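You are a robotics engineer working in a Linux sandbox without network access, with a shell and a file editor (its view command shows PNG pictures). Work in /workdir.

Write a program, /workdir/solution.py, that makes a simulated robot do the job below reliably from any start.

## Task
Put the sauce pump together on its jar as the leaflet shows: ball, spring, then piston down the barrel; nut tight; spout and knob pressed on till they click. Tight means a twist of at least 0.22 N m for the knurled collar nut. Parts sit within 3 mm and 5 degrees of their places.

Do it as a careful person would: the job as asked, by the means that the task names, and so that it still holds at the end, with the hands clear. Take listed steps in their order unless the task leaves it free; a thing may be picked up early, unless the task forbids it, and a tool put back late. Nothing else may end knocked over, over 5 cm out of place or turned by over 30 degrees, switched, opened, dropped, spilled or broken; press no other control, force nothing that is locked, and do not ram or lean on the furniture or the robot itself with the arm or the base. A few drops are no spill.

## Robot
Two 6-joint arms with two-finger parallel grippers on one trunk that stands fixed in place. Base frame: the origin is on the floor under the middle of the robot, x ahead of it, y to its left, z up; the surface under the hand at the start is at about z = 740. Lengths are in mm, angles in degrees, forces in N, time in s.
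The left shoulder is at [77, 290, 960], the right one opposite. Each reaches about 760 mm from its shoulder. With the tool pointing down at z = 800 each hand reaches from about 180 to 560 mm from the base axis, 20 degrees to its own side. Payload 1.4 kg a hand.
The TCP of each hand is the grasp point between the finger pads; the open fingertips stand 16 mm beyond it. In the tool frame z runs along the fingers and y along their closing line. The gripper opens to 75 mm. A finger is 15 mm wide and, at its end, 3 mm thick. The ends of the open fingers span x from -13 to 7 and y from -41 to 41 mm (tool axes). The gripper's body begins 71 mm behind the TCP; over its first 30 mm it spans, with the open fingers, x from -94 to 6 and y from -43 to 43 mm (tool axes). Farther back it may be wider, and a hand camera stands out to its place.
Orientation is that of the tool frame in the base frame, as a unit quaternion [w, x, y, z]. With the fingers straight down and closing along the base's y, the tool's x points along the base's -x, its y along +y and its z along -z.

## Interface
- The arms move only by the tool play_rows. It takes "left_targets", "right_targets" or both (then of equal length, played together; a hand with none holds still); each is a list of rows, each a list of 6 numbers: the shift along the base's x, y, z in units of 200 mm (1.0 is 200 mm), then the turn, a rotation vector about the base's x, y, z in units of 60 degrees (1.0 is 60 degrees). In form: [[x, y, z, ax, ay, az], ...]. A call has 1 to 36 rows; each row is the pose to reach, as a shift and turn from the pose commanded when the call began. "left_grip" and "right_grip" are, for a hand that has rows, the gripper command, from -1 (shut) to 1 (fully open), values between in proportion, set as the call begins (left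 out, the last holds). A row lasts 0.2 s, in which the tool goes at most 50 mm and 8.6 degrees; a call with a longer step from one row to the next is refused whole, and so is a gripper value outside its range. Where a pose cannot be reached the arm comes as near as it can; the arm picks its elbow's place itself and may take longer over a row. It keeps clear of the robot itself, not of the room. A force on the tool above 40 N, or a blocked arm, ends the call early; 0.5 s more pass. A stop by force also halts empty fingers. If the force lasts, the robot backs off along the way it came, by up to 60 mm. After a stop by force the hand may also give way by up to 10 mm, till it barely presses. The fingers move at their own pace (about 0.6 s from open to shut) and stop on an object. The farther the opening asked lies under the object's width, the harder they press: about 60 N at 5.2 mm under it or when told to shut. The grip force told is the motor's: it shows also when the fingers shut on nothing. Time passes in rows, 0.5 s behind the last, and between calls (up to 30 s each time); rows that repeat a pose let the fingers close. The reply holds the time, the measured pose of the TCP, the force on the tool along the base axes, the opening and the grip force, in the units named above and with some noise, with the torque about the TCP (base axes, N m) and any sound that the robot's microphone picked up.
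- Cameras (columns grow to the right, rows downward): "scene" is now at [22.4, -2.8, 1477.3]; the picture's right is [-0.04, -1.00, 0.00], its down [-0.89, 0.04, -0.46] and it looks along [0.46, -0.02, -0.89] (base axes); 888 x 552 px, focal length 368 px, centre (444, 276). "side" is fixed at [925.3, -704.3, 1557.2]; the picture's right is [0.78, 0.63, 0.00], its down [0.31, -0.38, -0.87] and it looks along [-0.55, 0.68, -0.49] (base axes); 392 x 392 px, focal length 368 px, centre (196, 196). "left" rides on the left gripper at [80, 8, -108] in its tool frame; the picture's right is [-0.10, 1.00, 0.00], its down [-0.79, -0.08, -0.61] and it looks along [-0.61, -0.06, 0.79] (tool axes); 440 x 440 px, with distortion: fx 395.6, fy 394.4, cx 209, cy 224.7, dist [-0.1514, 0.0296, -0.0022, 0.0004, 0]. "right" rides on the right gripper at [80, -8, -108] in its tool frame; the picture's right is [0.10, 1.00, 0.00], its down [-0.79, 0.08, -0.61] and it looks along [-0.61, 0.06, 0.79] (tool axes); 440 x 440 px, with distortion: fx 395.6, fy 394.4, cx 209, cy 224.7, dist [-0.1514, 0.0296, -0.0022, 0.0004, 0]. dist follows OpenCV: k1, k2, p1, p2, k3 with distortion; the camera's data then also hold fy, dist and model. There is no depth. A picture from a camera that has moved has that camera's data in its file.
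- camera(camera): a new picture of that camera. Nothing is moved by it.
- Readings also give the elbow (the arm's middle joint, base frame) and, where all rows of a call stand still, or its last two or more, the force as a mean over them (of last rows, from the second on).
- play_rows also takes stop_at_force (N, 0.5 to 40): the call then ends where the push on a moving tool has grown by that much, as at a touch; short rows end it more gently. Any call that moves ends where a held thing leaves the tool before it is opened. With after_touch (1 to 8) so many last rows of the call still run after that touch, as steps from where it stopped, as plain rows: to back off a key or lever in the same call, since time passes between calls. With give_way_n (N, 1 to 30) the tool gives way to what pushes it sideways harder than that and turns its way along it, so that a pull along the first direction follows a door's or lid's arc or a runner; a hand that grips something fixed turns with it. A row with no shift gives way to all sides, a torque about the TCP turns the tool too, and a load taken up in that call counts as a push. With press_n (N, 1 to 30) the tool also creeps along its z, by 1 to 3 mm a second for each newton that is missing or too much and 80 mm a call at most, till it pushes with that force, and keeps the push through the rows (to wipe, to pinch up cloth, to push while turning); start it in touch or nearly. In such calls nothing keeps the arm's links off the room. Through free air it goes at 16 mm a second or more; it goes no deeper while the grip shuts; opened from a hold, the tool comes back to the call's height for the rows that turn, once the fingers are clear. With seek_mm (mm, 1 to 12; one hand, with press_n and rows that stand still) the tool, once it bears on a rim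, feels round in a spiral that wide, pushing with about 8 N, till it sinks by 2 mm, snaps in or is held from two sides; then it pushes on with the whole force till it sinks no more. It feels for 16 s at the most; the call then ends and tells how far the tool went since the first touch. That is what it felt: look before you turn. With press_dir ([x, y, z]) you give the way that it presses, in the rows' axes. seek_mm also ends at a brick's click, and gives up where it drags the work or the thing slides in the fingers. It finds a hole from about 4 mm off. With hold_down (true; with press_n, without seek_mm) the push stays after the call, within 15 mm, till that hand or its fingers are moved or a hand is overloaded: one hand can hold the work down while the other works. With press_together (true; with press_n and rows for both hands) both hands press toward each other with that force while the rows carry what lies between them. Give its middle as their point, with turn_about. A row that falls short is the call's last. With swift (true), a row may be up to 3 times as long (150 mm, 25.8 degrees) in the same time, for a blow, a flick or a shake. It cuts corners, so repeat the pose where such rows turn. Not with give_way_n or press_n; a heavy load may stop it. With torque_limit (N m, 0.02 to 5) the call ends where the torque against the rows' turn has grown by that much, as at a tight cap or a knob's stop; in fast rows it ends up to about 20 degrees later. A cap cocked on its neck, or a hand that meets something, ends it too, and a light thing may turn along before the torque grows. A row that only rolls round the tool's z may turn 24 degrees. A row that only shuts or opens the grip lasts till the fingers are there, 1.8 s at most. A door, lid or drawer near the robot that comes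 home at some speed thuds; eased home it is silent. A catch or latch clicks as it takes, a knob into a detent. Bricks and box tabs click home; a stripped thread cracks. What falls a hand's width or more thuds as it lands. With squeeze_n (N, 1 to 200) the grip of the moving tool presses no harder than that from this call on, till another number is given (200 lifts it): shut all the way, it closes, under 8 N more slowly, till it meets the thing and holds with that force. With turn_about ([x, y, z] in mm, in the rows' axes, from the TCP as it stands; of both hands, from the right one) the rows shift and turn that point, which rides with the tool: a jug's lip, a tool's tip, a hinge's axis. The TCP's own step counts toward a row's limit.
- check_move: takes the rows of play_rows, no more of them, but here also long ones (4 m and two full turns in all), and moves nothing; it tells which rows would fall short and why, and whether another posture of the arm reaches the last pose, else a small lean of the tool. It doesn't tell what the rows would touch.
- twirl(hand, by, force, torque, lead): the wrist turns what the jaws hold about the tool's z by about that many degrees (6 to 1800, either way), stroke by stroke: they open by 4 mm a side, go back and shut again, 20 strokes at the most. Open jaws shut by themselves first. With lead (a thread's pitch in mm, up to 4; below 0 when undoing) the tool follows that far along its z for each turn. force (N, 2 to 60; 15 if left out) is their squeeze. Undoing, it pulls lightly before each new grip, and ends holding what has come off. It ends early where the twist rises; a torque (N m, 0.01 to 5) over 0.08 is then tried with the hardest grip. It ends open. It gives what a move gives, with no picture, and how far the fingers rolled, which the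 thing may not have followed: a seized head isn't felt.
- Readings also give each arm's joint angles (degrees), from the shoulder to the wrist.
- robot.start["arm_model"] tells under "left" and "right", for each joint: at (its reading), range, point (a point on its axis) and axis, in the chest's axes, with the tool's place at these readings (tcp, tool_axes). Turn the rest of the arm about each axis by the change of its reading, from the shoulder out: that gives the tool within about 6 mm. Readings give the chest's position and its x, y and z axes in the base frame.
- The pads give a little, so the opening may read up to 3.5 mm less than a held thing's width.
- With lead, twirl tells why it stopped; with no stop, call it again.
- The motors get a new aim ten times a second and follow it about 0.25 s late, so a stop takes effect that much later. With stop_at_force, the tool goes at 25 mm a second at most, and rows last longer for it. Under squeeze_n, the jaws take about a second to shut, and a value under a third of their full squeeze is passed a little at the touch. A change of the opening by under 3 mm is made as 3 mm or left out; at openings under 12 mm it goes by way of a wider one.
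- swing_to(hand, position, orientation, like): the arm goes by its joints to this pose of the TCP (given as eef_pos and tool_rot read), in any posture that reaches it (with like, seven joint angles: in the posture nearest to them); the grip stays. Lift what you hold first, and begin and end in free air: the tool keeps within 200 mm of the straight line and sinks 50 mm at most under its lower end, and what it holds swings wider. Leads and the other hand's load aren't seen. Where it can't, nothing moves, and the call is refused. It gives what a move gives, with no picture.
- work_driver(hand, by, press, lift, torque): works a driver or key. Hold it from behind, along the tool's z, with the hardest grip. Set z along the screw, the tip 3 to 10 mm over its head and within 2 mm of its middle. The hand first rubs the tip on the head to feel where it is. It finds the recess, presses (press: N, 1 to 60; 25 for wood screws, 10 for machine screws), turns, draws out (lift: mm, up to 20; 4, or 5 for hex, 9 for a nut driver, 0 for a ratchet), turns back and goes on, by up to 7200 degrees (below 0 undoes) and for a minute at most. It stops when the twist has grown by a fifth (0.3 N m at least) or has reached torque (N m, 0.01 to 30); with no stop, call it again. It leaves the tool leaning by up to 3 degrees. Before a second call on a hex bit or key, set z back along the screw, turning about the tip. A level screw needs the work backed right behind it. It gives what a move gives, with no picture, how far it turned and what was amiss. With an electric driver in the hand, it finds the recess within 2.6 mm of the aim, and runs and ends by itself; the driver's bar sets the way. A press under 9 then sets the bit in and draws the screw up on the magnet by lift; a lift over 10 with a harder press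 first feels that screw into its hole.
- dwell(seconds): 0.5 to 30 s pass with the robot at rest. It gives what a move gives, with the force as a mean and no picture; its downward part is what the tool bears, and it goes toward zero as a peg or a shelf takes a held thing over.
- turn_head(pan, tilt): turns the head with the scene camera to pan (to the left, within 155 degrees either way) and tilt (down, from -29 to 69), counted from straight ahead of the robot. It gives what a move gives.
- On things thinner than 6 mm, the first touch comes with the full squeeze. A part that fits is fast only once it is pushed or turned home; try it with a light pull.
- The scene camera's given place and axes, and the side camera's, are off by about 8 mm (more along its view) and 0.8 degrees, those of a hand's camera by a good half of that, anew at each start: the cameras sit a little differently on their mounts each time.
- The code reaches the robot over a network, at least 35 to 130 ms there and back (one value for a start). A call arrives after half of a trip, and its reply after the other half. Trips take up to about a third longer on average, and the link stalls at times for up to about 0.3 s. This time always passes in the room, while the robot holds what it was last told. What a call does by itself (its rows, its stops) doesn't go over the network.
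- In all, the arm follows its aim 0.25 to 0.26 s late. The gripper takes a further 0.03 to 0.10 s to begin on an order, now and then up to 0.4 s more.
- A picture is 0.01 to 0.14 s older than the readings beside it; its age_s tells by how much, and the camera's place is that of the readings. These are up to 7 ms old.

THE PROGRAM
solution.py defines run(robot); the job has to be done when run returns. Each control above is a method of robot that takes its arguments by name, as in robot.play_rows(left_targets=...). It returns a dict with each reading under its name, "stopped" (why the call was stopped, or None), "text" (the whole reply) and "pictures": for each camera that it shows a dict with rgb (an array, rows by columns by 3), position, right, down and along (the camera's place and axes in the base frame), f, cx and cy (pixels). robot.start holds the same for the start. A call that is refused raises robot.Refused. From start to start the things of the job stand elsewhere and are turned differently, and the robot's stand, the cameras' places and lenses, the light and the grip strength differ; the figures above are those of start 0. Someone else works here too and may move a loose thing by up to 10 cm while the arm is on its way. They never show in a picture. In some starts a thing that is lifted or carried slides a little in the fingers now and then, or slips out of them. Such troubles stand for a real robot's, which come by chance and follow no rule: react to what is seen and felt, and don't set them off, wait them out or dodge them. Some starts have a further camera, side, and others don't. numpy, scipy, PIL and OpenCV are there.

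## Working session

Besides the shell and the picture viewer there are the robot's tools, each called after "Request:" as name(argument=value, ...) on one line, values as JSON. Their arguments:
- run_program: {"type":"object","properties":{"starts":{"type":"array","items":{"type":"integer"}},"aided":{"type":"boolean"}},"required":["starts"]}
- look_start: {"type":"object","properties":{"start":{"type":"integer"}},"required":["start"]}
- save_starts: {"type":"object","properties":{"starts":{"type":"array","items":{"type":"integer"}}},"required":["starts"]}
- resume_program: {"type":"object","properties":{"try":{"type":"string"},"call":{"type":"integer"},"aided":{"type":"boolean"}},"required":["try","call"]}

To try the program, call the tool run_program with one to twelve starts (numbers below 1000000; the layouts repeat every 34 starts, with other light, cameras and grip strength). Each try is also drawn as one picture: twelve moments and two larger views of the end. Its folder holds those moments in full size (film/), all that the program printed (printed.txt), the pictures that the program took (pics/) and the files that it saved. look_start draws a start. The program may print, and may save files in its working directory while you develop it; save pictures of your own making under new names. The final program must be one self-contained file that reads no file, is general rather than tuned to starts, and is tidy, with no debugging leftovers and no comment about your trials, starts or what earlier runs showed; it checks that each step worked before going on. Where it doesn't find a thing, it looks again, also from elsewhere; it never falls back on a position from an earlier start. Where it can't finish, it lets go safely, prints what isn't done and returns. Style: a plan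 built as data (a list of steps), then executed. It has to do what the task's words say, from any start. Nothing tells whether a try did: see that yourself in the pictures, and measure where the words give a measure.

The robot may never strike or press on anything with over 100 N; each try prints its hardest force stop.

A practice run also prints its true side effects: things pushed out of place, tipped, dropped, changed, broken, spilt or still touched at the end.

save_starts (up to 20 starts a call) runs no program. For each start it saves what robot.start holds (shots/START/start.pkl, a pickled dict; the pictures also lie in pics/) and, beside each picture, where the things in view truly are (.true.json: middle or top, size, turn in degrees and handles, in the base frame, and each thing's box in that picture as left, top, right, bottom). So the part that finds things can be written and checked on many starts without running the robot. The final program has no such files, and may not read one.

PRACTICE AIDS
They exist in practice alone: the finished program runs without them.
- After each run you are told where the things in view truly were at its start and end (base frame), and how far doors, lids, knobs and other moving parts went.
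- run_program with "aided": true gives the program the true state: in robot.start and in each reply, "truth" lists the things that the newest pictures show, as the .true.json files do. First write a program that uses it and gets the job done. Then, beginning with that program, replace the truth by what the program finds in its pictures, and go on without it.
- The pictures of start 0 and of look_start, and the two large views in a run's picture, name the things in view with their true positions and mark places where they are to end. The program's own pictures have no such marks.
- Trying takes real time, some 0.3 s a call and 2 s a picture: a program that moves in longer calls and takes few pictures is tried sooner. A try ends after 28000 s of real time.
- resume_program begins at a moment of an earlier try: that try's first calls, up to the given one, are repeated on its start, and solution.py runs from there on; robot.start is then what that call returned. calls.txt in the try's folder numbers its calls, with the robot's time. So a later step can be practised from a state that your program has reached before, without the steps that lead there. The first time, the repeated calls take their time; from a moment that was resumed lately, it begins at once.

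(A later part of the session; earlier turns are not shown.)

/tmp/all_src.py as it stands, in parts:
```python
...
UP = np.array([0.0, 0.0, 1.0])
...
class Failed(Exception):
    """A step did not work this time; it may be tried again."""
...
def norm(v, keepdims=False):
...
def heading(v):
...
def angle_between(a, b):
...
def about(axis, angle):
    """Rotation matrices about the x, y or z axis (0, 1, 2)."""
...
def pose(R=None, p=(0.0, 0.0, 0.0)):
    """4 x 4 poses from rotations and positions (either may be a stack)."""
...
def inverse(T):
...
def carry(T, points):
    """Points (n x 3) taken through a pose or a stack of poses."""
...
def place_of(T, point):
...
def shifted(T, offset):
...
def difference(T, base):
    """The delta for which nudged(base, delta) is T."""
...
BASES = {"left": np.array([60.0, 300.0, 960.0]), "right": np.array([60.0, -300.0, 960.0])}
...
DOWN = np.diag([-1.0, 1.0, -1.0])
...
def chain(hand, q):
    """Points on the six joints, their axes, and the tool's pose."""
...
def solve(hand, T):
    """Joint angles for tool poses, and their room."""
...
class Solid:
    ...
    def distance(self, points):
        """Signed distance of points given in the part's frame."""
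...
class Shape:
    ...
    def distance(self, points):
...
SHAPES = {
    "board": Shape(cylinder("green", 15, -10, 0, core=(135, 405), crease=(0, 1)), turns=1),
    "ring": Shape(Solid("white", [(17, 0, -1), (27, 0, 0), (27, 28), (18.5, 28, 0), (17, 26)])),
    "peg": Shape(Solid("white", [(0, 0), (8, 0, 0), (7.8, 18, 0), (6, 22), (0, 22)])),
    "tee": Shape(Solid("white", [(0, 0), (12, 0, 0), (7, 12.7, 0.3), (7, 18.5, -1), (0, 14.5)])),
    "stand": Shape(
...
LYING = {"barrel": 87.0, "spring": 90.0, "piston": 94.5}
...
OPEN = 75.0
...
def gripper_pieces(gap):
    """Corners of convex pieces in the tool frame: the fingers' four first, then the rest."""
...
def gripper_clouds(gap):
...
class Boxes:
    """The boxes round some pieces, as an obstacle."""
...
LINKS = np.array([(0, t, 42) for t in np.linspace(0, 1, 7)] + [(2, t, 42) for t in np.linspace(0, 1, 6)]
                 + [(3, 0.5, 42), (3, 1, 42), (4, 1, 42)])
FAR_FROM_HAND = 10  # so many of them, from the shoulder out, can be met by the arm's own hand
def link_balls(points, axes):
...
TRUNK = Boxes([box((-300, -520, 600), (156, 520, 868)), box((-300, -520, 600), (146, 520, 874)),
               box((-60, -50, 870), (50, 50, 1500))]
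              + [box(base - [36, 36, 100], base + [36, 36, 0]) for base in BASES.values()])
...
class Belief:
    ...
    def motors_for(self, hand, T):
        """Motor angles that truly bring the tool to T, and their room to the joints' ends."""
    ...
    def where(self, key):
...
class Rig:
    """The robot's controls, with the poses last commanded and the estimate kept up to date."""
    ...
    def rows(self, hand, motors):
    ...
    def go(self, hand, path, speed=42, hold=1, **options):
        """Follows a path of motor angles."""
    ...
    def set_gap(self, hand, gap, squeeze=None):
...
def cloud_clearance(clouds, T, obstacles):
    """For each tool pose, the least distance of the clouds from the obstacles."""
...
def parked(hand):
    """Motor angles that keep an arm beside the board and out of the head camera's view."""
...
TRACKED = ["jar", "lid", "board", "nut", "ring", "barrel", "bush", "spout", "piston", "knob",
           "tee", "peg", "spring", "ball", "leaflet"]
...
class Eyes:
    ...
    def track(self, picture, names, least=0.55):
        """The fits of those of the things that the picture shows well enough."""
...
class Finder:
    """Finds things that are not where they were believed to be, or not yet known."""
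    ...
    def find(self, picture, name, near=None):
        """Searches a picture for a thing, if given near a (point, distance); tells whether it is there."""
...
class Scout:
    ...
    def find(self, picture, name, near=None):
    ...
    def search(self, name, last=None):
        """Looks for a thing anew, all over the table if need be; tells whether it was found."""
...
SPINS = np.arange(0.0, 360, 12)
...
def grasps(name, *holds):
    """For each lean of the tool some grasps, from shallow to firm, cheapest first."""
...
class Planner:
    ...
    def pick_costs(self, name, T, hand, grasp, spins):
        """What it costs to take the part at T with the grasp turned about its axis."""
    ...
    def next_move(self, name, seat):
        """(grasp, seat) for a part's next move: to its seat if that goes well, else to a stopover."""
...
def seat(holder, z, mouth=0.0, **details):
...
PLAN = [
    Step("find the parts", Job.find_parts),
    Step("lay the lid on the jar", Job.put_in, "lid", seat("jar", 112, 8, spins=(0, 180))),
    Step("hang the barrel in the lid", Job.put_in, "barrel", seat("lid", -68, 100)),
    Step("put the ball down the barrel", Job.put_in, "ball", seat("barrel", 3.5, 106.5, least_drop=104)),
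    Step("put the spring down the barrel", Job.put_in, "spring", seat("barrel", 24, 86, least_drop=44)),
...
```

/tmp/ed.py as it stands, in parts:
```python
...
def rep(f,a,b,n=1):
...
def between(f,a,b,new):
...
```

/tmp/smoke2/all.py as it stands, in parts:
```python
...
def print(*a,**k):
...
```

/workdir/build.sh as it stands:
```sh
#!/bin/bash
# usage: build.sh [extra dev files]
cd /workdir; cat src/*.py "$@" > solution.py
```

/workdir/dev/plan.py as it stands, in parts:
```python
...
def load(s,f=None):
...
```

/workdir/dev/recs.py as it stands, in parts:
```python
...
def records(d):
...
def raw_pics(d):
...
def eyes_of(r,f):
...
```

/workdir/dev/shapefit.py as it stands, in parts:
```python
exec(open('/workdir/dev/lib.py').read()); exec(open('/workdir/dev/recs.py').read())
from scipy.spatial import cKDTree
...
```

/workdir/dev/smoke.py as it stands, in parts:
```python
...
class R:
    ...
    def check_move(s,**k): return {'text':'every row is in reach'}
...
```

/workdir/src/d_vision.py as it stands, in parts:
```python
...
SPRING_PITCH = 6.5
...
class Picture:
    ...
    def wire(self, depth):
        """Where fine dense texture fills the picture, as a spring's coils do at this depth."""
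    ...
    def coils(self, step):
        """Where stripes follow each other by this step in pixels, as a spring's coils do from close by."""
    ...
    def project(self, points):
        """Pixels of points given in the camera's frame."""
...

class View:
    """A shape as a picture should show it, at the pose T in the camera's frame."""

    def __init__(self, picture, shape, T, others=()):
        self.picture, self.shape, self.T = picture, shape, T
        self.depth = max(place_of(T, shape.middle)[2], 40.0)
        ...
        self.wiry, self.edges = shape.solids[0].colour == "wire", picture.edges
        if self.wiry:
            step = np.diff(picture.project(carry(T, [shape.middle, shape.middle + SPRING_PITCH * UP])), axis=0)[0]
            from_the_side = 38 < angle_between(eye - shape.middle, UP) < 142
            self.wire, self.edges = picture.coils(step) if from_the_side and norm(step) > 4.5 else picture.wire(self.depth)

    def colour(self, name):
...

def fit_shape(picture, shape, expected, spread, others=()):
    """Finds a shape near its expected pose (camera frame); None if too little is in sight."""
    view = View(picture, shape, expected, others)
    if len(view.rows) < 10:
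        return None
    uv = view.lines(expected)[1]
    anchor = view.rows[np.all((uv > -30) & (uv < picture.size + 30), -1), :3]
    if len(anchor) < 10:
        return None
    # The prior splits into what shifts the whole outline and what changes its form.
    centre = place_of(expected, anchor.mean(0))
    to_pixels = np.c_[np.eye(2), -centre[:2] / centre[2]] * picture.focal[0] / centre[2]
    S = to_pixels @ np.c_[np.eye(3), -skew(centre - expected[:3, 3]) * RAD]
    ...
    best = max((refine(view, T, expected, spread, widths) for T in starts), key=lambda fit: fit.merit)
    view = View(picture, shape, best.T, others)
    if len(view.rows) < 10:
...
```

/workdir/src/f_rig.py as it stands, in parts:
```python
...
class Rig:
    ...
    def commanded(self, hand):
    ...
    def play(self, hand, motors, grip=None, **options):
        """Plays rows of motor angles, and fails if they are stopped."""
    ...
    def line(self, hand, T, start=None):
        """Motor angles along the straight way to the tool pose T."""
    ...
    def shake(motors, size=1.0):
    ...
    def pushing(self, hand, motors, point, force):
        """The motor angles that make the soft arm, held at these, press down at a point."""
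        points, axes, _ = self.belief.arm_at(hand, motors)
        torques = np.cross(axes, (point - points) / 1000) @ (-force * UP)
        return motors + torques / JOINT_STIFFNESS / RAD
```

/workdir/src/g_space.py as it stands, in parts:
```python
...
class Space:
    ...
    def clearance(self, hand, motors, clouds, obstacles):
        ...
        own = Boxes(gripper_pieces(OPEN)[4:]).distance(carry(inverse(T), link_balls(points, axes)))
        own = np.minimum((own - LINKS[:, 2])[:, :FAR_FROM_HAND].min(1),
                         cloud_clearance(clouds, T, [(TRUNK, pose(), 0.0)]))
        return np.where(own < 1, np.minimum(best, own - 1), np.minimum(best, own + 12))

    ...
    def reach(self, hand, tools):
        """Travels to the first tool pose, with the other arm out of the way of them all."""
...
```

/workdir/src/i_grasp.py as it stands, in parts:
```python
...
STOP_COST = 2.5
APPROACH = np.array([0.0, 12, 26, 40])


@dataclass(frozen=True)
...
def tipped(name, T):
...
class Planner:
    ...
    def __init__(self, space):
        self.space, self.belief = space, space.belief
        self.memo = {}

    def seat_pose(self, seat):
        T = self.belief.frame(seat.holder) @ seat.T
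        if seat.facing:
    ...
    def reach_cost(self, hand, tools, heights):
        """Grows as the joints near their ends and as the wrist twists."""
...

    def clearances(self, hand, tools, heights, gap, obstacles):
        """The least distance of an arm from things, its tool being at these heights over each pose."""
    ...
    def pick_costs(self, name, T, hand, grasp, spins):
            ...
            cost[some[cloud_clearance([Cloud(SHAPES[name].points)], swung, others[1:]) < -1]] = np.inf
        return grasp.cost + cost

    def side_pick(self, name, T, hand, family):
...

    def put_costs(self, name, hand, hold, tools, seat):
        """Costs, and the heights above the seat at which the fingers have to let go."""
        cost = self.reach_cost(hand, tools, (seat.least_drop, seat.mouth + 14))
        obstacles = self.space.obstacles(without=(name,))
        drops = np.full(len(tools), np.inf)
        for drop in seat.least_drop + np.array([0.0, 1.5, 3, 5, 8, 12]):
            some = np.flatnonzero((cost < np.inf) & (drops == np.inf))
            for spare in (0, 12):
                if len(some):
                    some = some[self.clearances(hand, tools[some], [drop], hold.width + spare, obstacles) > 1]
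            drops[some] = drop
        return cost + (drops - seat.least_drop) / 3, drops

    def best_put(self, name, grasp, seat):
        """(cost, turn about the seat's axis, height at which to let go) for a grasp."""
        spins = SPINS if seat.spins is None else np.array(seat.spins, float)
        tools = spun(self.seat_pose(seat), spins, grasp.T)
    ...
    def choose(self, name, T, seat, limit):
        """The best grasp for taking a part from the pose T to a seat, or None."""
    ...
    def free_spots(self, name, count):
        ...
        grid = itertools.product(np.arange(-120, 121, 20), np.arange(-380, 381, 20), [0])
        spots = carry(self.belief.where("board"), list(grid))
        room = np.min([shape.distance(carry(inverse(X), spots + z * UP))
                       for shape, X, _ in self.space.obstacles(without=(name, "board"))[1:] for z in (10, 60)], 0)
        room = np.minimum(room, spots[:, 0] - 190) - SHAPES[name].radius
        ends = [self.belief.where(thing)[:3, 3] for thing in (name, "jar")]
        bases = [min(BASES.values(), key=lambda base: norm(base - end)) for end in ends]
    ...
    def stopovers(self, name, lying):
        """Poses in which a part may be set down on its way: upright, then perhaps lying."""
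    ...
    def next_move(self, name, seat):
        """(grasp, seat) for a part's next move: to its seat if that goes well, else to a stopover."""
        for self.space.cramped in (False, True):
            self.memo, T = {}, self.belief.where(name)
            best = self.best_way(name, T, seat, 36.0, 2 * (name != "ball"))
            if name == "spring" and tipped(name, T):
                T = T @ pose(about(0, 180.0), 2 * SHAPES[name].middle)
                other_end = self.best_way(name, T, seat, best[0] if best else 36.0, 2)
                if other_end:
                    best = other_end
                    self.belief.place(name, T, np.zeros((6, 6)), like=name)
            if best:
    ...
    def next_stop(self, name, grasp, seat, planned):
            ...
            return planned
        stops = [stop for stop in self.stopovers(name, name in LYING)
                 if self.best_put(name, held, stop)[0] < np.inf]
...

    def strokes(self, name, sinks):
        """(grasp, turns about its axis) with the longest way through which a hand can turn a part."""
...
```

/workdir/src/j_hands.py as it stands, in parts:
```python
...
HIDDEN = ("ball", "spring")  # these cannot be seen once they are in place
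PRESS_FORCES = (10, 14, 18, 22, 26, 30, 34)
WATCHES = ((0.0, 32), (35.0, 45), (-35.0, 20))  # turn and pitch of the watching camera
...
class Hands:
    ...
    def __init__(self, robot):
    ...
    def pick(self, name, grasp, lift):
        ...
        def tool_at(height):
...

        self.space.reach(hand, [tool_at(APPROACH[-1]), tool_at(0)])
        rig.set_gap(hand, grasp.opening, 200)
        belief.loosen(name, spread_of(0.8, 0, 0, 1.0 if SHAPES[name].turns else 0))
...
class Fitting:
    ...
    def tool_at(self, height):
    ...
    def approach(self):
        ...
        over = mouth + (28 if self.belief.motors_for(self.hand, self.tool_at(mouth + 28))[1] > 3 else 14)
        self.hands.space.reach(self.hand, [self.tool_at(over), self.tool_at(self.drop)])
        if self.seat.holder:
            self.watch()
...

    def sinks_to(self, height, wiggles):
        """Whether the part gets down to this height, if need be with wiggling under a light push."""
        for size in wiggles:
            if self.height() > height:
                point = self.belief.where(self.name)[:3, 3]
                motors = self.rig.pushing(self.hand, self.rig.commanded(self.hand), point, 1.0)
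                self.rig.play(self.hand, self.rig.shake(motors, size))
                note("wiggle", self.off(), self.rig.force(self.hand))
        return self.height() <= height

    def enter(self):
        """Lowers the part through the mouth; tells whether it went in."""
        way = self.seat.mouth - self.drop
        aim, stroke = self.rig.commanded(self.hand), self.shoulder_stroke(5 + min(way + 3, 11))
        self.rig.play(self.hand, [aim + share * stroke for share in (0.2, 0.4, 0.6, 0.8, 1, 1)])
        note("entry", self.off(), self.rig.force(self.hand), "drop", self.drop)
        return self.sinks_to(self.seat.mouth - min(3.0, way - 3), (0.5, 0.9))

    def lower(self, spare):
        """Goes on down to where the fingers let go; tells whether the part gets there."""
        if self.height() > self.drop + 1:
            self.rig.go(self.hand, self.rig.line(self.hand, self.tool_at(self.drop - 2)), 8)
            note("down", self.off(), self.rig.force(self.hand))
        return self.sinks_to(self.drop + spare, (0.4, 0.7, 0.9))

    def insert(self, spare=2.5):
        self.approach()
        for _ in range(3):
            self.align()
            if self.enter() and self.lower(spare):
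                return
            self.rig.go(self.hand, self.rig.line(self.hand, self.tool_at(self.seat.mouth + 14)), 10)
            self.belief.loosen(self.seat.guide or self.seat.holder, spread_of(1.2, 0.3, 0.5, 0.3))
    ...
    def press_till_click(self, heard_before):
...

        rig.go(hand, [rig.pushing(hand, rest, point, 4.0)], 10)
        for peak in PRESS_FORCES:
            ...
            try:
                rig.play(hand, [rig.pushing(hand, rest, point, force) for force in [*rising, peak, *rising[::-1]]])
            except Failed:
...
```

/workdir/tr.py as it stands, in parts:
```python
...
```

```bash
cd /workdir && cat > /tmp/w.py <<'EOF'
import sys; sys.argv=sys.argv[:1]
__name__='x'
exec(open('/workdir/dev/plan.py').read())
out={}
for s in (141,142):
    job=load(s,glob.glob(f'/workdir/runs/030_start{s}/cp06_*.pkl')[0]); b=job.belief; pl=job.planner; n='bush'
    T=b.where(n); print(s,T[:3,2:].T.round(2),'board',b.where('board')[:3,3].round())
    g,stop=pl.next_move(n,PLAN[6].seat); h=g.hand
    for z in (0,40):
        tool=shifted(T@g.T,z*UP); q=b.motors_for(h,tool)[0]; pts,ax,R=chain(h,q)
        print(h,z,'tool',R[:3].round(2).tolist(),q.round())
        print('  trunk',[round(cloud_clearance([c],R[None],[(TRUNK,pose(),0)])[0]) for c in gripper_clouds(g.opening)],'links',(TRUNK.distance(link_balls(pts,ax))-42).round()[6:], 'own',(Boxes(gripper_pieces(OPEN)[4:]).distance(carry(inverse(R),link_balls(pts,ax)))-42).round()[:10])
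    print('  offsets',b.value[h,'offset'].round(1), 'opening',g.opening)
    cands=[]
    for gr in grasps(n):
        for hh in BASES:
            sp=SPINS+heading(T[2,:3]); c=pl.pick_costs(n,T,hh,gr,sp)
            cands+=[(round(c[i],1),hh,round(angle_between(gr.T[:3,2],-UP)),gr.hold.width,SPINS[i]) for i in np.flatnonzero(c<np.inf)]
    print(len(cands),sorted(cands)[:14])
EOF
python3 /tmp/w.py; ls dev
```

```text
141 [[ -0.52   0.01   0.85]
 [188.71  35.56 746.44]] board [345.  54. 750.]
left 0 tool [[-0.96, 0.0, -0.28, 170.67], [0.01, 1.0, -0.02, 34.74], [0.28, -0.02, -0.96, 781.59]] [-53.  33.  26. -50. -13.  52.]
  trunk [5, 5, 11, 11, 19, 24, 25, 25, 25] links [120. 122. 129. 138. 149. 151. 132. 103.  78. 106.] own [187. 173. 167. 170. 181. 189. 205. 159. 123.  88.]
left 40 tool [[-0.96, 0.0, -0.28, 171.39], [0.01, 1.0, -0.02, 35.35], [0.28, -0.02, -0.96, 821.56]] [-53.  27.  24. -42. -13.  51.]
  trunk [6, 6, 12, 12, 21, 25, 25, 25, 25] links [126. 119. 124. 133. 145. 159. 164. 133. 103. 125.] own [177. 169. 159. 159. 168. 182. 196. 151. 115.  80.]
  offsets [-0.   1.1 -0.2 -0.8  1.2 -0.3] opening 43.0
27 [(np.float64(2.6), 'left', 30, 21, np.float64(0.0)), (np.float64(2.7), 'left', 30, 21, np.float64(0.0)), (np.float64(3.5), 'left', 45, 21, np.float64(0.0)), (np.float64(3.6), 'left', 45, 21, np.float64(12.0)), (np.float64(3.6), 'right', 45, 21, np.float64(0.0)), (np.float64(3.7), 'left', 45, 41, np.float64(0.0)), (np.float64(3.7), 'right', 45, 41, np.float64(0.0)), (np.float64(3.9), 'right', 45, 41, np.float64(12.0)), (np.float64(4.0), 'left', 45, 41, np.float64(12.0)), (np.float64(4.0), 'left', 45, 41, np.float64(348.0)), (np.float64(4.1), 'left', 45, 41, np.float64(348.0)), (np.float64(4.1), 'right', 45, 41, np.float64(12.0)), (np.float64(4.1), 'right', 45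, 41, np.float64(348.0)), (np.float64(4.2), 'left', 45, 41, np.float64(0.0))]
142 [[ -0.53   0.01   0.85]
 [186.63 -40.98 744.93]] board [344.  72. 750.]
right 0 tool [[-0.95, -0.2, -0.23, 170.96], [-0.17, 0.98, -0.12, -34.34], [0.25, -0.07, -0.97, 776.42]] [ 57.  38.  19. -43.   7. -45.]
  trunk [11, 2, 15, 5, 6, 13, 25, 17, 23] links [105. 111. 120. 131. 143. 144. 125.  95.  69.  93.] own [188. 171. 162. 162. 172. 187. 198. 153. 117.  82.]
right 40 tool [[-0.95, -0.2, -0.23, 171.27], [-0.17, 0.98, -0.12, -34.62], [0.25, -0.07, -0.97, 816.52]] [ 57.  32.  17. -36.   7. -45.]
  trunk [11, 2, 15, 6, 6, 19, 25, 25, 25] links [110. 106. 114. 125. 139. 154. 158. 125.  95. 111.] own [182. 166. 154. 151. 157. 173. 190. 145. 109.  74.]
  offsets [-0.   0.1  0.1  0.5 -1.1 -2.5] opening 43.0
46 [(np.float64(3.5), 'left', 45, 21, np.float64(0.0)), (np.float64(3.5), 'left', 45, 21, np.float64(348.0)), (np.float64(3.5), 'right', 45, 21, np.float64(0.0)), (np.float64(3.5), 'right', 45, 21, np.float64(12.0)), (np.float64(3.6), 'left', 45, 21, np.float64(12.0)), (np.float64(3.6), 'right', 45, 21, np.float64(348.0)), (np.float64(3.7), 'left', 45, 21, np.float64(24.0)), (np.float64(4.0), 'right', 45, 41, np.float64(12.0)), (np.float64(4.1), 'left', 45, 41, np.float64(0.0)), (np.float64(4.1), 'right', 45, 41, np.float64(0.0)), (np.float64(4.1), 'right', 45, 41, np.float64(12.0)), (np.float64(4.2), 'left', 45, 41, np.float64(0.0)), (np.float64(4.2), 'left', 45, 41, np.float64(12.0)), (np.float64(4.2), 'left', 45, 41, np.float64(348.0))]
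base.py
bundle.py
camshape.py
classes.py
coil.py
collect.py
colstat.py
e1.py
e2.py
e3.py
ed.py
ekf1.py
entries.py
findtest.py
fingerfit.py
hooks.py
label.py
lib.py
p1.py
p2.py
p3.py
p4.py
p5.py
p6.py
p7.py
p8.py
plan.py
prof.py
recs.py
replay.py
resume.txt
scenedet.py
sfm.py
sfm2.py
sfm3.py
shapefit.py
show.py
slides.py
sm.sh
smoke.py
spoutset.py
stats.py
surv.py
why.py
why2.py
world.py
x1.py
```

```bash
cd /workdir && grep -l chk.pkl dev/*.py | xargs cat | head -40; python3 - <<'EOF'
import pickle
d=pickle.load(open('/workdir/runs/009_start3/chk.pkl','rb')); print(type(d),len(d)); print(d[:3] if isinstance(d,list) else list(d.items())[:3])
EOF
```

```text
def run(robot):
    b=B(robot); rs=np.random.RandomState(int(robot.start['left_eef_pos'][0]*10)); out=[]
    h='left'; K=Kin(robot.start,h)
    goq(b,K,'left',K.ik(np.array([360,300,960.]),toolR(0,0))[0])
    goq(b,Kin(robot.start,'right'),'right',Kin(robot.start,'right').ik(np.array([260,-550,980.]),toolR(-50,0))[0])
    p0,R0=b.cmd[h]
    while len(out)<400:
        p=np.array([rs.uniform(160,330),rs.uniform(-50,520),rs.uniform(750,1020)])
        R=rv([0,0,azim(h,p)+rs.uniform(-115,115)*(rs.rand()<.7)])@rv([rs.uniform(-25,25)*(rs.rand()<.3),-rs.uniform(-25,45),0])@DOWN
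        q,e=K.ik(p,R)
        if e>.5: continue
        a=np.radians(azim(h,p)); far=np.array([60+400*np.cos(a*.6),300+400*np.sin(a*.6),p[2]])
        if K.ik(far,R)[1]>.5: continue
        P=[(far,R)]+[(far+(p-far)*t,R) for t in np.linspace(0,1,30)[1:]]
        r=b.call('check_move',left_targets=[[float(x) for x in np.r_[(p-p0)/200,tov(R@R0.T)/60]] for p,R in P])
        out.append((P,r['text']))
        if len(out)<4: print(r)
    pickle.dump((robot.start['arm_model'],out),open('chk.pkl','wb'))
<class 'tuple'> 2Traceback (most recent call last):
  File "<stdin>", line 2, in <module>
AttributeError: 'tuple' object has no attribute 'items'
```

```bash
cd /workdir && cat > dev/p9.py <<'EOF'

import pickle
def note(*a): pass
def run(robot):
    rig=Rig(robot); rs=np.random.RandomState(int(robot.start['left_eef_pos'][0]*10)); out=[]
    h='left' if rs.rand()<2 else 'right'; sg=1
    rig.go('right',[parked('right')])
    rig.go(h,[solve(h,pose(DOWN,[330,150,950]))[0]])
    for gap in (75,30):
        rig.set_gap(h,gap,200); n=0
        while n<110:
            y=rs.uniform(-80,150) if rs.rand()<.7 else rs.uniform(430,560); z=rs.uniform(750,850)
            R=about(2,rs.uniform(-100,100))@about(0,rs.uniform(-25,25))@about(1,rs.uniform(-40,40))@DOWN
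            xs=np.linspace(275,140,36); T=np.array([pose(R,[x,y,z]) for x in xs]); q,room=solve(h,T)
            if room.min()<1: continue
            r=robot.check_move(**rig.rows(h,q)); n+=1
            out.append((gap,T,r['text']))
    pickle.dump(out,open('chk.pkl','wb')); print(len(out))
EOF
./build.sh dev/p9.py
```

```text
(no output)
```

Request:
run_program(starts=[0,1], aided=true)

```text
start 0: the program ran to its end; ended at 35 s after 224 calls; force stops 0; side effects: none; picture: runs/031_start0/film.png
truly, at the start (base frame, mm): sauce pump jar middle [465.0, -15.0, 810.0], turned -85.0 degrees; pump lid middle [518.0, 331.0, 766.0], turned 149.0 degrees; pump barrel middle [362.0, 383.0, 805.0], turned 107.0 degrees; steel valve ball middle [308.0, 215.0, 772.0], turned -90.0 degrees; pump spring middle [249.0, 255.0, 782.0], turned 58.0 degrees; pump piston middle [512.0, 127.0, 793.0], turned 74.0 degrees; yellow guide bush middle [426.0, -142.0, 762.0], turned 41.0 degrees; knurled collar nut middle [269.0, -189.0, 765.0], turned -61.0 degrees; pump spout middle [440.0, -269.0, 779.0], turned -70.0 degrees; brown pump knob middle [257.0, -352.0, 760.0], turned -46.0 degrees; green pump board middle [389.0, 55.0, 759.0], turned -90.0 degrees
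truly, at the end (base frame, mm): sauce pump jar middle [465.0, -15.0, 810.0], turned -85.0 degrees; pump lid middle [518.0, 331.0, 766.0], turned 149.0 degrees; pump barrel middle [362.0, 383.0, 805.0], turned 107.0 degrees; steel valve ball middle [308.0, 215.0, 772.0], turned -90.0 degrees; pump spring middle [249.0, 255.0, 782.0], turned 58.0 degrees; pump piston middle [512.0, 127.0, 793.0], turned 74.0 degrees; yellow guide bush middle [426.0, -142.0, 762.0], turned 41.0 degrees; knurled collar nut middle [269.0, -189.0, 765.0], turned -61.0 degrees; pump spout middle [440.0, -269.0, 779.0], turned -70.0 degrees; brown pump knob middle [257.0, -352.0, 760.0], turned -46.0 degrees; green pump board middle [389.0, 55.0, 759.0], turned -90.0 degrees
220

start 1: the program ran to its end; ended at 21 s after 224 calls; force stops 0; side effects: none; picture: runs/031_start1/film.png
truly, at the start (base frame, mm): sauce pump jar middle [494.0, 118.0, 810.0], turned -20.0 degrees; pump lid middle [382.0, 474.0, 766.0], turned 40.0 degrees; pump barrel middle [531.0, 254.0, 805.0], turned -53.0 degrees; steel valve ball middle [309.0, 260.0, 772.0], turned -87.0 degrees; pump spring middle [280.0, 64.0, 782.0], turned 38.0 degrees; pump piston middle [371.0, 225.0, 793.0], turned -99.0 degrees; yellow guide bush middle [278.0, -59.0, 762.0], turned 31.0 degrees; knurled collar nut middle [291.0, -289.0, 765.0], turned 108.0 degrees; pump spout middle [462.0, -218.0, 779.0], turned -67.0 degrees; brown pump knob middle [510.0, -284.0, 760.0], turned -28.0 degrees; green pump board middle [397.0, 104.0, 759.0], turned -87.0 degrees
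truly, at the end (base frame, mm): sauce pump jar middle [494.0, 118.0, 810.0], turned -20.0 degrees; pump lid middle [382.0, 474.0, 766.0], turned 40.0 degrees; pump barrel middle [531.0, 254.0, 805.0], turned -53.0 degrees; steel valve ball middle [309.0, 260.0, 772.0], turned -87.0 degrees; pump spring middle [280.0, 64.0, 782.0], turned 38.0 degrees; pump piston middle [371.0, 225.0, 793.0], turned -99.0 degrees; yellow guide bush middle [278.0, -59.0, 762.0], turned 31.0 degrees; knurled collar nut middle [291.0, -289.0, 765.0], turned 108.0 degrees; pump spout middle [462.0, -218.0, 779.0], turned -67.0 degrees; brown pump knob middle [510.0, -284.0, 760.0], turned -28.0 degrees; green pump board middle [397.0, 104.0, 759.0], turned -87.0 degrees
220
```

```bash
cd /workdir && cat > /tmp/c.py <<'EOF'
exec(open('/workdir/dev/lib.py').read())
import re
from scipy.optimize import least_squares
D=[]
for s in (0,1):
    for gap,T,t in pickle.load(open(f'runs/031_start{s}/chk.pkl','rb')):
        m=re.search(r'\(row (\d+): ([^;]*)',t)
        if m and 'body' in m[2] and int(m[1])>1: k=int(m[1])-1; D.append((s,gap,shifted(T[k],[1.9,0,0])))
print(len(D))
rows=[]
for s,gap,T in D:
    cl=[cloud_clearance([c],T[None],[(TRUNK,pose(),0)])[0] for c in gripper_clouds(gap)]
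    rows.append((s,gap,np.argmin(cl),min(cl),T[1,3]))
rows=np.array(rows)
for s in (0,1):
  for gap in (75,30):
    for k in range(9):
        r=rows[(rows[:,0]==s)&(rows[:,1]==gap)&(rows[:,2]==k)]
        if len(r)>1: print(s,gap,'piece',k,len(r),np.percentile(r[:,3],[0,10,50,90,100]).round(1))
pickle.dump(D,open('/tmp/D.pkl','wb'))
EOF
python3 /tmp/c.py
```

```text
336
0 75 piece 0 6 [-3.   0.4  6.   7.7  7.9]
0 75 piece 1 11 [-55.3 -40.1   5.3   6.9   7.3]
0 75 piece 2 5 [-30.7 -17.9   1.5   3.7   3.9]
0 75 piece 3 5 [-24.4 -20.1   1.4   3.8   4.2]
0 75 piece 4 46 [-52.1 -12.8  -8.5  -2.3   0.9]
0 75 piece 7 14 [-25.7 -20.5 -10.4  -3.3  -2. ]
0 30 piece 0 8 [-25.3 -21.6   3.    7.3   8.1]
0 30 piece 1 7 [-11.5 -10.9  -2.6   7.4   8. ]
0 30 piece 2 4 [-1.3 -1.   0.3  1.1  1.1]
0 30 piece 4 44 [-65.6 -27.9 -10.3  -2.4   2.8]
0 30 piece 7 18 [-22.9 -17.  -11.6  -6.4  -2.9]
1 75 piece 0 8 [-24.3 -18.6  -8.3   5.2   8.1]
1 75 piece 1 10 [-30.5 -20.5   5.2   7.3   7.7]
1 75 piece 2 5 [-3.5 -2.8 -0.2  3.4  4.8]
1 75 piece 3 2 [-14.5 -13.   -7.   -1.    0.5]
1 75 piece 4 44 [-60.9 -14.7  -7.7  -1.2   7.4]
1 75 piece 7 16 [-25.5 -22.8 -14.3  -6.6  -0.3]
1 30 piece 0 10 [-31.7  -6.9   5.1   7.7   8.1]
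1 30 piece 1 6 [-11.4 -11.1   4.4   7.2   7.6]
1 30 piece 2 4 [-10.9  -7.7   0.3   2.4   3.2]
1 30 piece 4 41 [-36.6 -15.9 -10.7  -0.9   1.1]
1 30 piece 7 19 [-43.5 -21.  -11.9  -6.3  -3.5]
```

```bash
cd /workdir && cat > /tmp/e5.py <<'EOF'
exec(open('/workdir/dev/ed.py').read())
# spring textures
rep('src/d_vision.py','''    def __init__(self, picture, shape, T, others=()):
        self.picture, self.shape, self.T = picture, shape, T''','''    def __init__(self, picture, shape, T, others=(), by_coils=False):
        self.picture, self.shape, self.T = picture, shape, T''')
rep('src/d_vision.py','''        if self.wiry:
            step = np.diff(picture.project(carry(T, [shape.middle, shape.middle + SPRING_PITCH * UP])), axis=0)[0]
            from_the_side = 38 < angle_between(eye - shape.middle, UP) < 142
            self.wire, self.edges = picture.coils(step) if from_the_side and norm(step) > 4.5 else picture.wire(self.depth)
''','''        if self.wiry:
            self.wire, self.edges = picture.coils(coil_step(picture, T)) if by_coils else picture.wire(self.depth)
''')
rep('src/d_vision.py','''class View:
''','''def coil_step(picture, T):
    """The step in pixels from one coil of the spring at T to the next."""
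    middle = SHAPES["spring"].middle
    return np.diff(picture.project(carry(T, [middle, middle + SPRING_PITCH * UP])), axis=0)[0]


class View:
''')
rep('src/d_vision.py','''def fit_shape(picture, shape, expected, spread, others=()):
    """Finds a shape near its expected pose (camera frame); None if too little is in sight."""
    view = View(picture, shape, expected, others)
''','''def fit_shape(picture, shape, expected, spread, others=()):
    """Finds a shape near its expected pose (camera frame); None if too little is in sight."""
    ways, middle = [False], place_of(expected, shape.middle)
    if shape is SHAPES["spring"] and 38 < angle_between(middle, expected[:3, 2]) < 142:
        ways = [True] if middle[2] < 200 else [False, True] if norm(coil_step(picture, expected)) > 4.5 else ways
    fits = [fit_outline(picture, shape, expected, spread, others, by_coils) for by_coils in ways]
    return max(filter(None, fits), key=lambda fit: fit.merit, default=None)


def fit_outline(picture, shape, expected, spread, others, by_coils):
    view = View(picture, shape, expected, others, by_coils)
''')
rep('src/d_vision.py','view = View(picture, shape, best.T, others)','view = View(picture, shape, best.T, others, by_coils)')
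# trunk
rep('src/g_space.py','''        own = np.minimum((own - LINKS[:, 2])[:, :FAR_FROM_HAND].min(1),
                         cloud_clearance(clouds, T, [(TRUNK, pose(), 0.0)]))
''','''        own = np.min([(own - LINKS[:, 2])[:, :FAR_FROM_HAND].min(1),
                      cloud_clearance(clouds[:2], T, [(TRUNK, pose(), 7.5)]),
                      cloud_clearance(clouds[2:], T, [(TRUNK, pose(), 0.0)])], 0)
''')
# poses tried before
rep('src/i_grasp.py','''        self.memo = {}

    def seat_pose''','''        self.memo = {}
        self.tried = []  # (part, hand, tool pose) of each attempt to take or put something

    def seat_pose''')
rep('src/i_grasp.py','''    def clearances(self''','''    def repeat_cost(self, name, hand, tools):
        """Makes another attempt go another way."""
        steps = [difference(tools, T) for part, by, T in self.tried if (part, by) == (name, hand)]
        return sum(2.0 * (norm(step[:, :3]) < 20) * (norm(step[:, 3:]) < 14) for step in steps)

    def clearances(self''')
rep('src/i_grasp.py','''        return grasp.cost + cost
''','''        return grasp.cost + cost + self.repeat_cost(name, hand, tools)
''')
between('src/i_grasp.py','    def put_costs(self','    def best_put(self','''    def put_costs(self, name, hand, hold, tools, seat):
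        """Costs, and the heights above the seat at which the fingers have to let go."""
        cramped, roll = self.space.cramped, np.abs(tools[:, 2, 1])
        cost = self.reach_cost(hand, tools, (seat.least_drop, seat.mouth + 14))
        cost += np.where(roll < (0.7 if cramped else 0.42), 8 * roll ** 2, np.inf)  # no finger under the part
        obstacles = self.space.obstacles(without=(name,))
        drops = np.full(len(tools), np.inf)
        for drop in seat.least_drop + DROPS[DROPS <= (12 if seat.holder else 8 if cramped else 3)]:
            some = np.flatnonzero((cost < np.inf) & (drops == np.inf))
            for spare in (0, 12):
                if len(some):
                    some = some[self.clearances(hand, tools[some], [drop], hold.width + spare, obstacles) > 1]
            drops[some] = drop
        return cost + (drops - seat.least_drop) / 3 + self.repeat_cost(name, hand, tools), drops

''')
rep('src/i_grasp.py','''APPROACH = np.array([0.0, 12, 26, 40])
''','''APPROACH = np.array([0.0, 12, 26, 40])
DROPS = np.array([0.0, 1.5, 3, 5, 8, 12])
''')
rep('src/i_grasp.py','''        spots = carry(self.belief.where("board"), list(grid))
        room =''','''        grid = np.array(list(grid))
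        spots, to_edge = carry(self.belief.where("board"), grid), np.min([150, 420] - np.abs(grid[:, :2]), 1)
        room =''')
rep('src/i_grasp.py','''        room = np.minimum(room, spots[:, 0] - 190) - SHAPES[name].radius
''','''        room = np.min([room, spots[:, 0] - 190, to_edge + 40], 0) - SHAPES[name].radius
''')
between('src/i_grasp.py','''        stops = [stop for stop in self.stopovers(name, name in LYING)''','    def strokes(self','''        for self.space.cramped in (False, True):
            options = [(self.best_put(name, held, stop)[0] + 3 * tipped(name, stop.T), stop)
                       for stop in self.stopovers(name, name in LYING)]
            stops = [stop for cost, stop in sorted(options, key=lambda option: option[0]) if cost < np.inf]
            if stops:
                return next((stop for stop in stops[:8] if seat and self.choose(name, stop.T, seat, 16.0)), stops[0])
        raise Failed(f"the {name} cannot be put down as it is held")

''')
rep('src/j_hands.py','''        self.space.reach(hand, [tool_at(APPROACH[-1]), tool_at(0)])
''','''        self.planner.tried.append((name, hand, tool_at(0)))
        self.space.reach(hand, [tool_at(APPROACH[-1]), tool_at(0)])
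''')
rep('src/j_hands.py','''        self.hands.space.reach(self.hand, [self.tool_at(over), self.tool_at(self.drop)])
''','''        self.planner.tried.append((self.name, self.hand, self.tool_at(0)))
        self.hands.space.reach(self.hand, [self.tool_at(over), self.tool_at(self.drop)])
''')
# staged lowering
between('src/j_hands.py','    def sinks_to(self','    def insert(self','''    def sinks_to(self, height, wiggles):
        """Whether the part gets down to this height, if need be with wiggling under a light push."""
        for size in wiggles:
            if self.height() > height:
                # A level hand tips up under the push, so it also draws the part toward its wrist.
                ahead = self.belief.tool(self.hand)[:3, 2] * [1, 1, 0]
                force, point = -UP - 0.8 * ahead * norm(ahead) ** 3, self.belief.where(self.name)[:3, 3]
                motors = self.rig.pushing(self.hand, self.rig.commanded(self.hand), point, force)
                self.rig.play(self.hand, self.rig.shake(motors, size))
                note("wiggle", self.off(), self.rig.force(self.hand))
        return self.height() <= height

    def enter(self):
        """Lowers the part through the mouth; tells whether it went in."""
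        mouth, way = self.seat.mouth, self.seat.mouth - self.drop
        aim, stroke = self.rig.commanded(self.hand), self.shoulder_stroke(5 + min(way + 3, 11))
        self.rig.play(self.hand, [aim + share * stroke for share in (0.2, 0.4, 0.6, 0.8, 1, 1)])
        note("entry", self.off(), self.rig.force(self.hand), "drop", self.drop)
        return self.sinks_to(mouth - min(6.5, way - 3), (0.5, 0.9)) or self.height() < mouth - 3

    def lower(self, spare):
        """Goes on down, in stages, to where the fingers let go; tells whether the part gets there."""
        stages = [(height, height + 7) for height in self.seat.mouth - STAGES if height > self.drop + 4]
        for height, enough in [*stages, (self.drop - 2, self.drop + spare)]:
            if self.height() > height + 3:
                self.rig.go(self.hand, self.rig.line(self.hand, self.tool_at(height)), 8)
                note("down", self.off(), self.rig.force(self.hand))
            if not self.sinks_to(enough, (0.4, 0.7, 0.9)):
                return False
        return True

''')
rep('src/j_hands.py','''PRESS_FORCES =''','''STAGES = np.array([17.0, 30, 50, 72])  # depths below a mouth at which a part's progress is checked
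PRESS_FORCES =''')
rep('src/j_hands.py','rig.pushing(hand, rest, point, 4.0)','rig.pushing(hand, rest, point, -4 * UP)')
rep('src/j_hands.py','''[rig.pushing(hand, rest, point, force) for force in [*rising, peak, *rising[::-1]]])''','''[rig.pushing(hand, rest, point, -force * UP)
                                for force in [*rising, peak, *rising[::-1]]])''')
rep('src/f_rig.py','''held at these, press down at a point."""''','''held at these, exert a force at a point."""''')
rep('src/f_rig.py','@ (-force * UP)','@ force')
EOF
python3 /tmp/e5.py; python3 /tmp/w.py | cut -c1-420; cat > /tmp/s.py <<'EOF'
exec(open('/workdir/dev/lib.py').read()); exec(open('/workdir/dev/recs.py').read())
def note(*a): print(*a)
d='/workdir/runs/030_start145'; R=records(d); F=raw_pics(d); ims=[]
for n in (12,15,16,22):
    e,pic=eyes_of(R[n-1],F[n-1]); e.track(pic,[x for x in TRACKED if x in e.sure]); fd=Finder(e)
    fd.find(pic,'spring'); T=e.belief.where('spring'); print(place_of(T,SHAPES['spring'].middle).round(),heading(T[:3,2]).round())
EOF
python3 /tmp/s.py
```

```text
141 [[ -0.52   0.01   0.85]
 [188.71  35.56 746.44]] board [345.  54. 750.]
left 0 tool [[-0.96, 0.0, -0.28, 174.85], [0.01, 1.0, -0.02, 34.52], [0.28, -0.02, -0.96, 773.2]] [-52.  35.  25. -51. -13.  51.]
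  trunk [9, 9, 15, 15, 23, 25, 25, 17, 24] links [120. 126. 133. 143. 154. 146. 128. 100.  77. 108.] own [189. 175. 169. 172. 183. 190. 206. 160. 124.  89.]
left 40 tool [[-0.96, 0.0, -0.28, 175.56], [0.01, 1.0, -0.02, 35.13], [0.28, -0.02, -0.96, 813.16]] [-52.  29.  24. -43. -13.  51.]
  trunk [10, 10, 16, 16, 24, 25, 25, 25, 25] links [125. 122. 128. 137. 149. 164. 160. 129. 100. 124.] own [182. 170. 160. 161. 170. 184. 198. 152. 116.  81.]
  offsets [-0.   1.1 -0.2 -0.8  1.2 -0.3] opening 63.0
4 [(np.float64(3.7), 'left', 45, 41, np.float64(0.0)), (np.float64(3.7), 'right', 45, 41, np.float64(0.0)), (np.float64(4.2), 'left', 45, 41, np.float64(0.0)), (np.float64(4.7), 'left', 45, 41, np.float64(0.0))]
142 [[ -0.53   0.01   0.85]
 [186.63 -40.98 744.93]] board [344.  72. 750.]
left 0 tool [[-0.96, 0.06, -0.28, 176.24], [0.06, 1.0, 0.01, -32.98], [0.28, -0.0, -0.96, 778.58]] [-59.  44.   6. -41. -14.  54.]
  trunk [9, 12, 15, 18, 22, 25, 25, 23, 25] links [ 96. 113. 126. 139. 153. 147. 132. 105.  82. 106.] own [253. 229. 210. 199. 195. 195. 195. 150. 113.  79.]
left 40 tool [[-0.96, 0.06, -0.28, 176.51], [0.06, 1.0, 0.01, -32.91], [0.28, -0.0, -0.96, 818.78]] [-59.  40.   4. -34. -14.  54.]
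  trunk [10, 12, 15, 18, 22, 25, 25, 25, 25] links [ 98. 107. 119. 134. 150. 165. 164. 133. 105. 124.] own [240. 225. 206. 192. 185. 187. 188. 143. 106.  72.]
  offsets [ 0.1 -0.1  0.5 -2.7  2.2  3.7] opening 43.0
13 [(np.float64(3.5), 'left', 45, 21, np.float64(0.0)), (np.float64(4.1), 'left', 45, 41, np.float64(0.0)), (np.float64(4.1), 'right', 45, 41, np.float64(0.0)), (np.float64(4.2), 'left', 45, 41, np.float64(0.0)), (np.float64(4.2), 'left', 45, 41, np.float64(12.0)), (np.float64(4.2), 'left', 45, 41, np.float64(348.0)), (np.float64(4.2), 'right', 45, 41, np.float64(0.0)), (np.float64(4.3), 'left', 45, 41, np.float64(12
find spring 4 0.64: 0.67/0.95/1.00
[272. 303. 754.] -9.0
find spring 4 0.57: 0.60/0.99/1.00
[276. 309. 752.] -8.0
find spring 4 0.67: 0.69/0.98/1.00
[277. 307. 751.] -6.0
find spring 4 0.63: 0.66/0.97/1.00
[276. 306. 751.] -6.0
```

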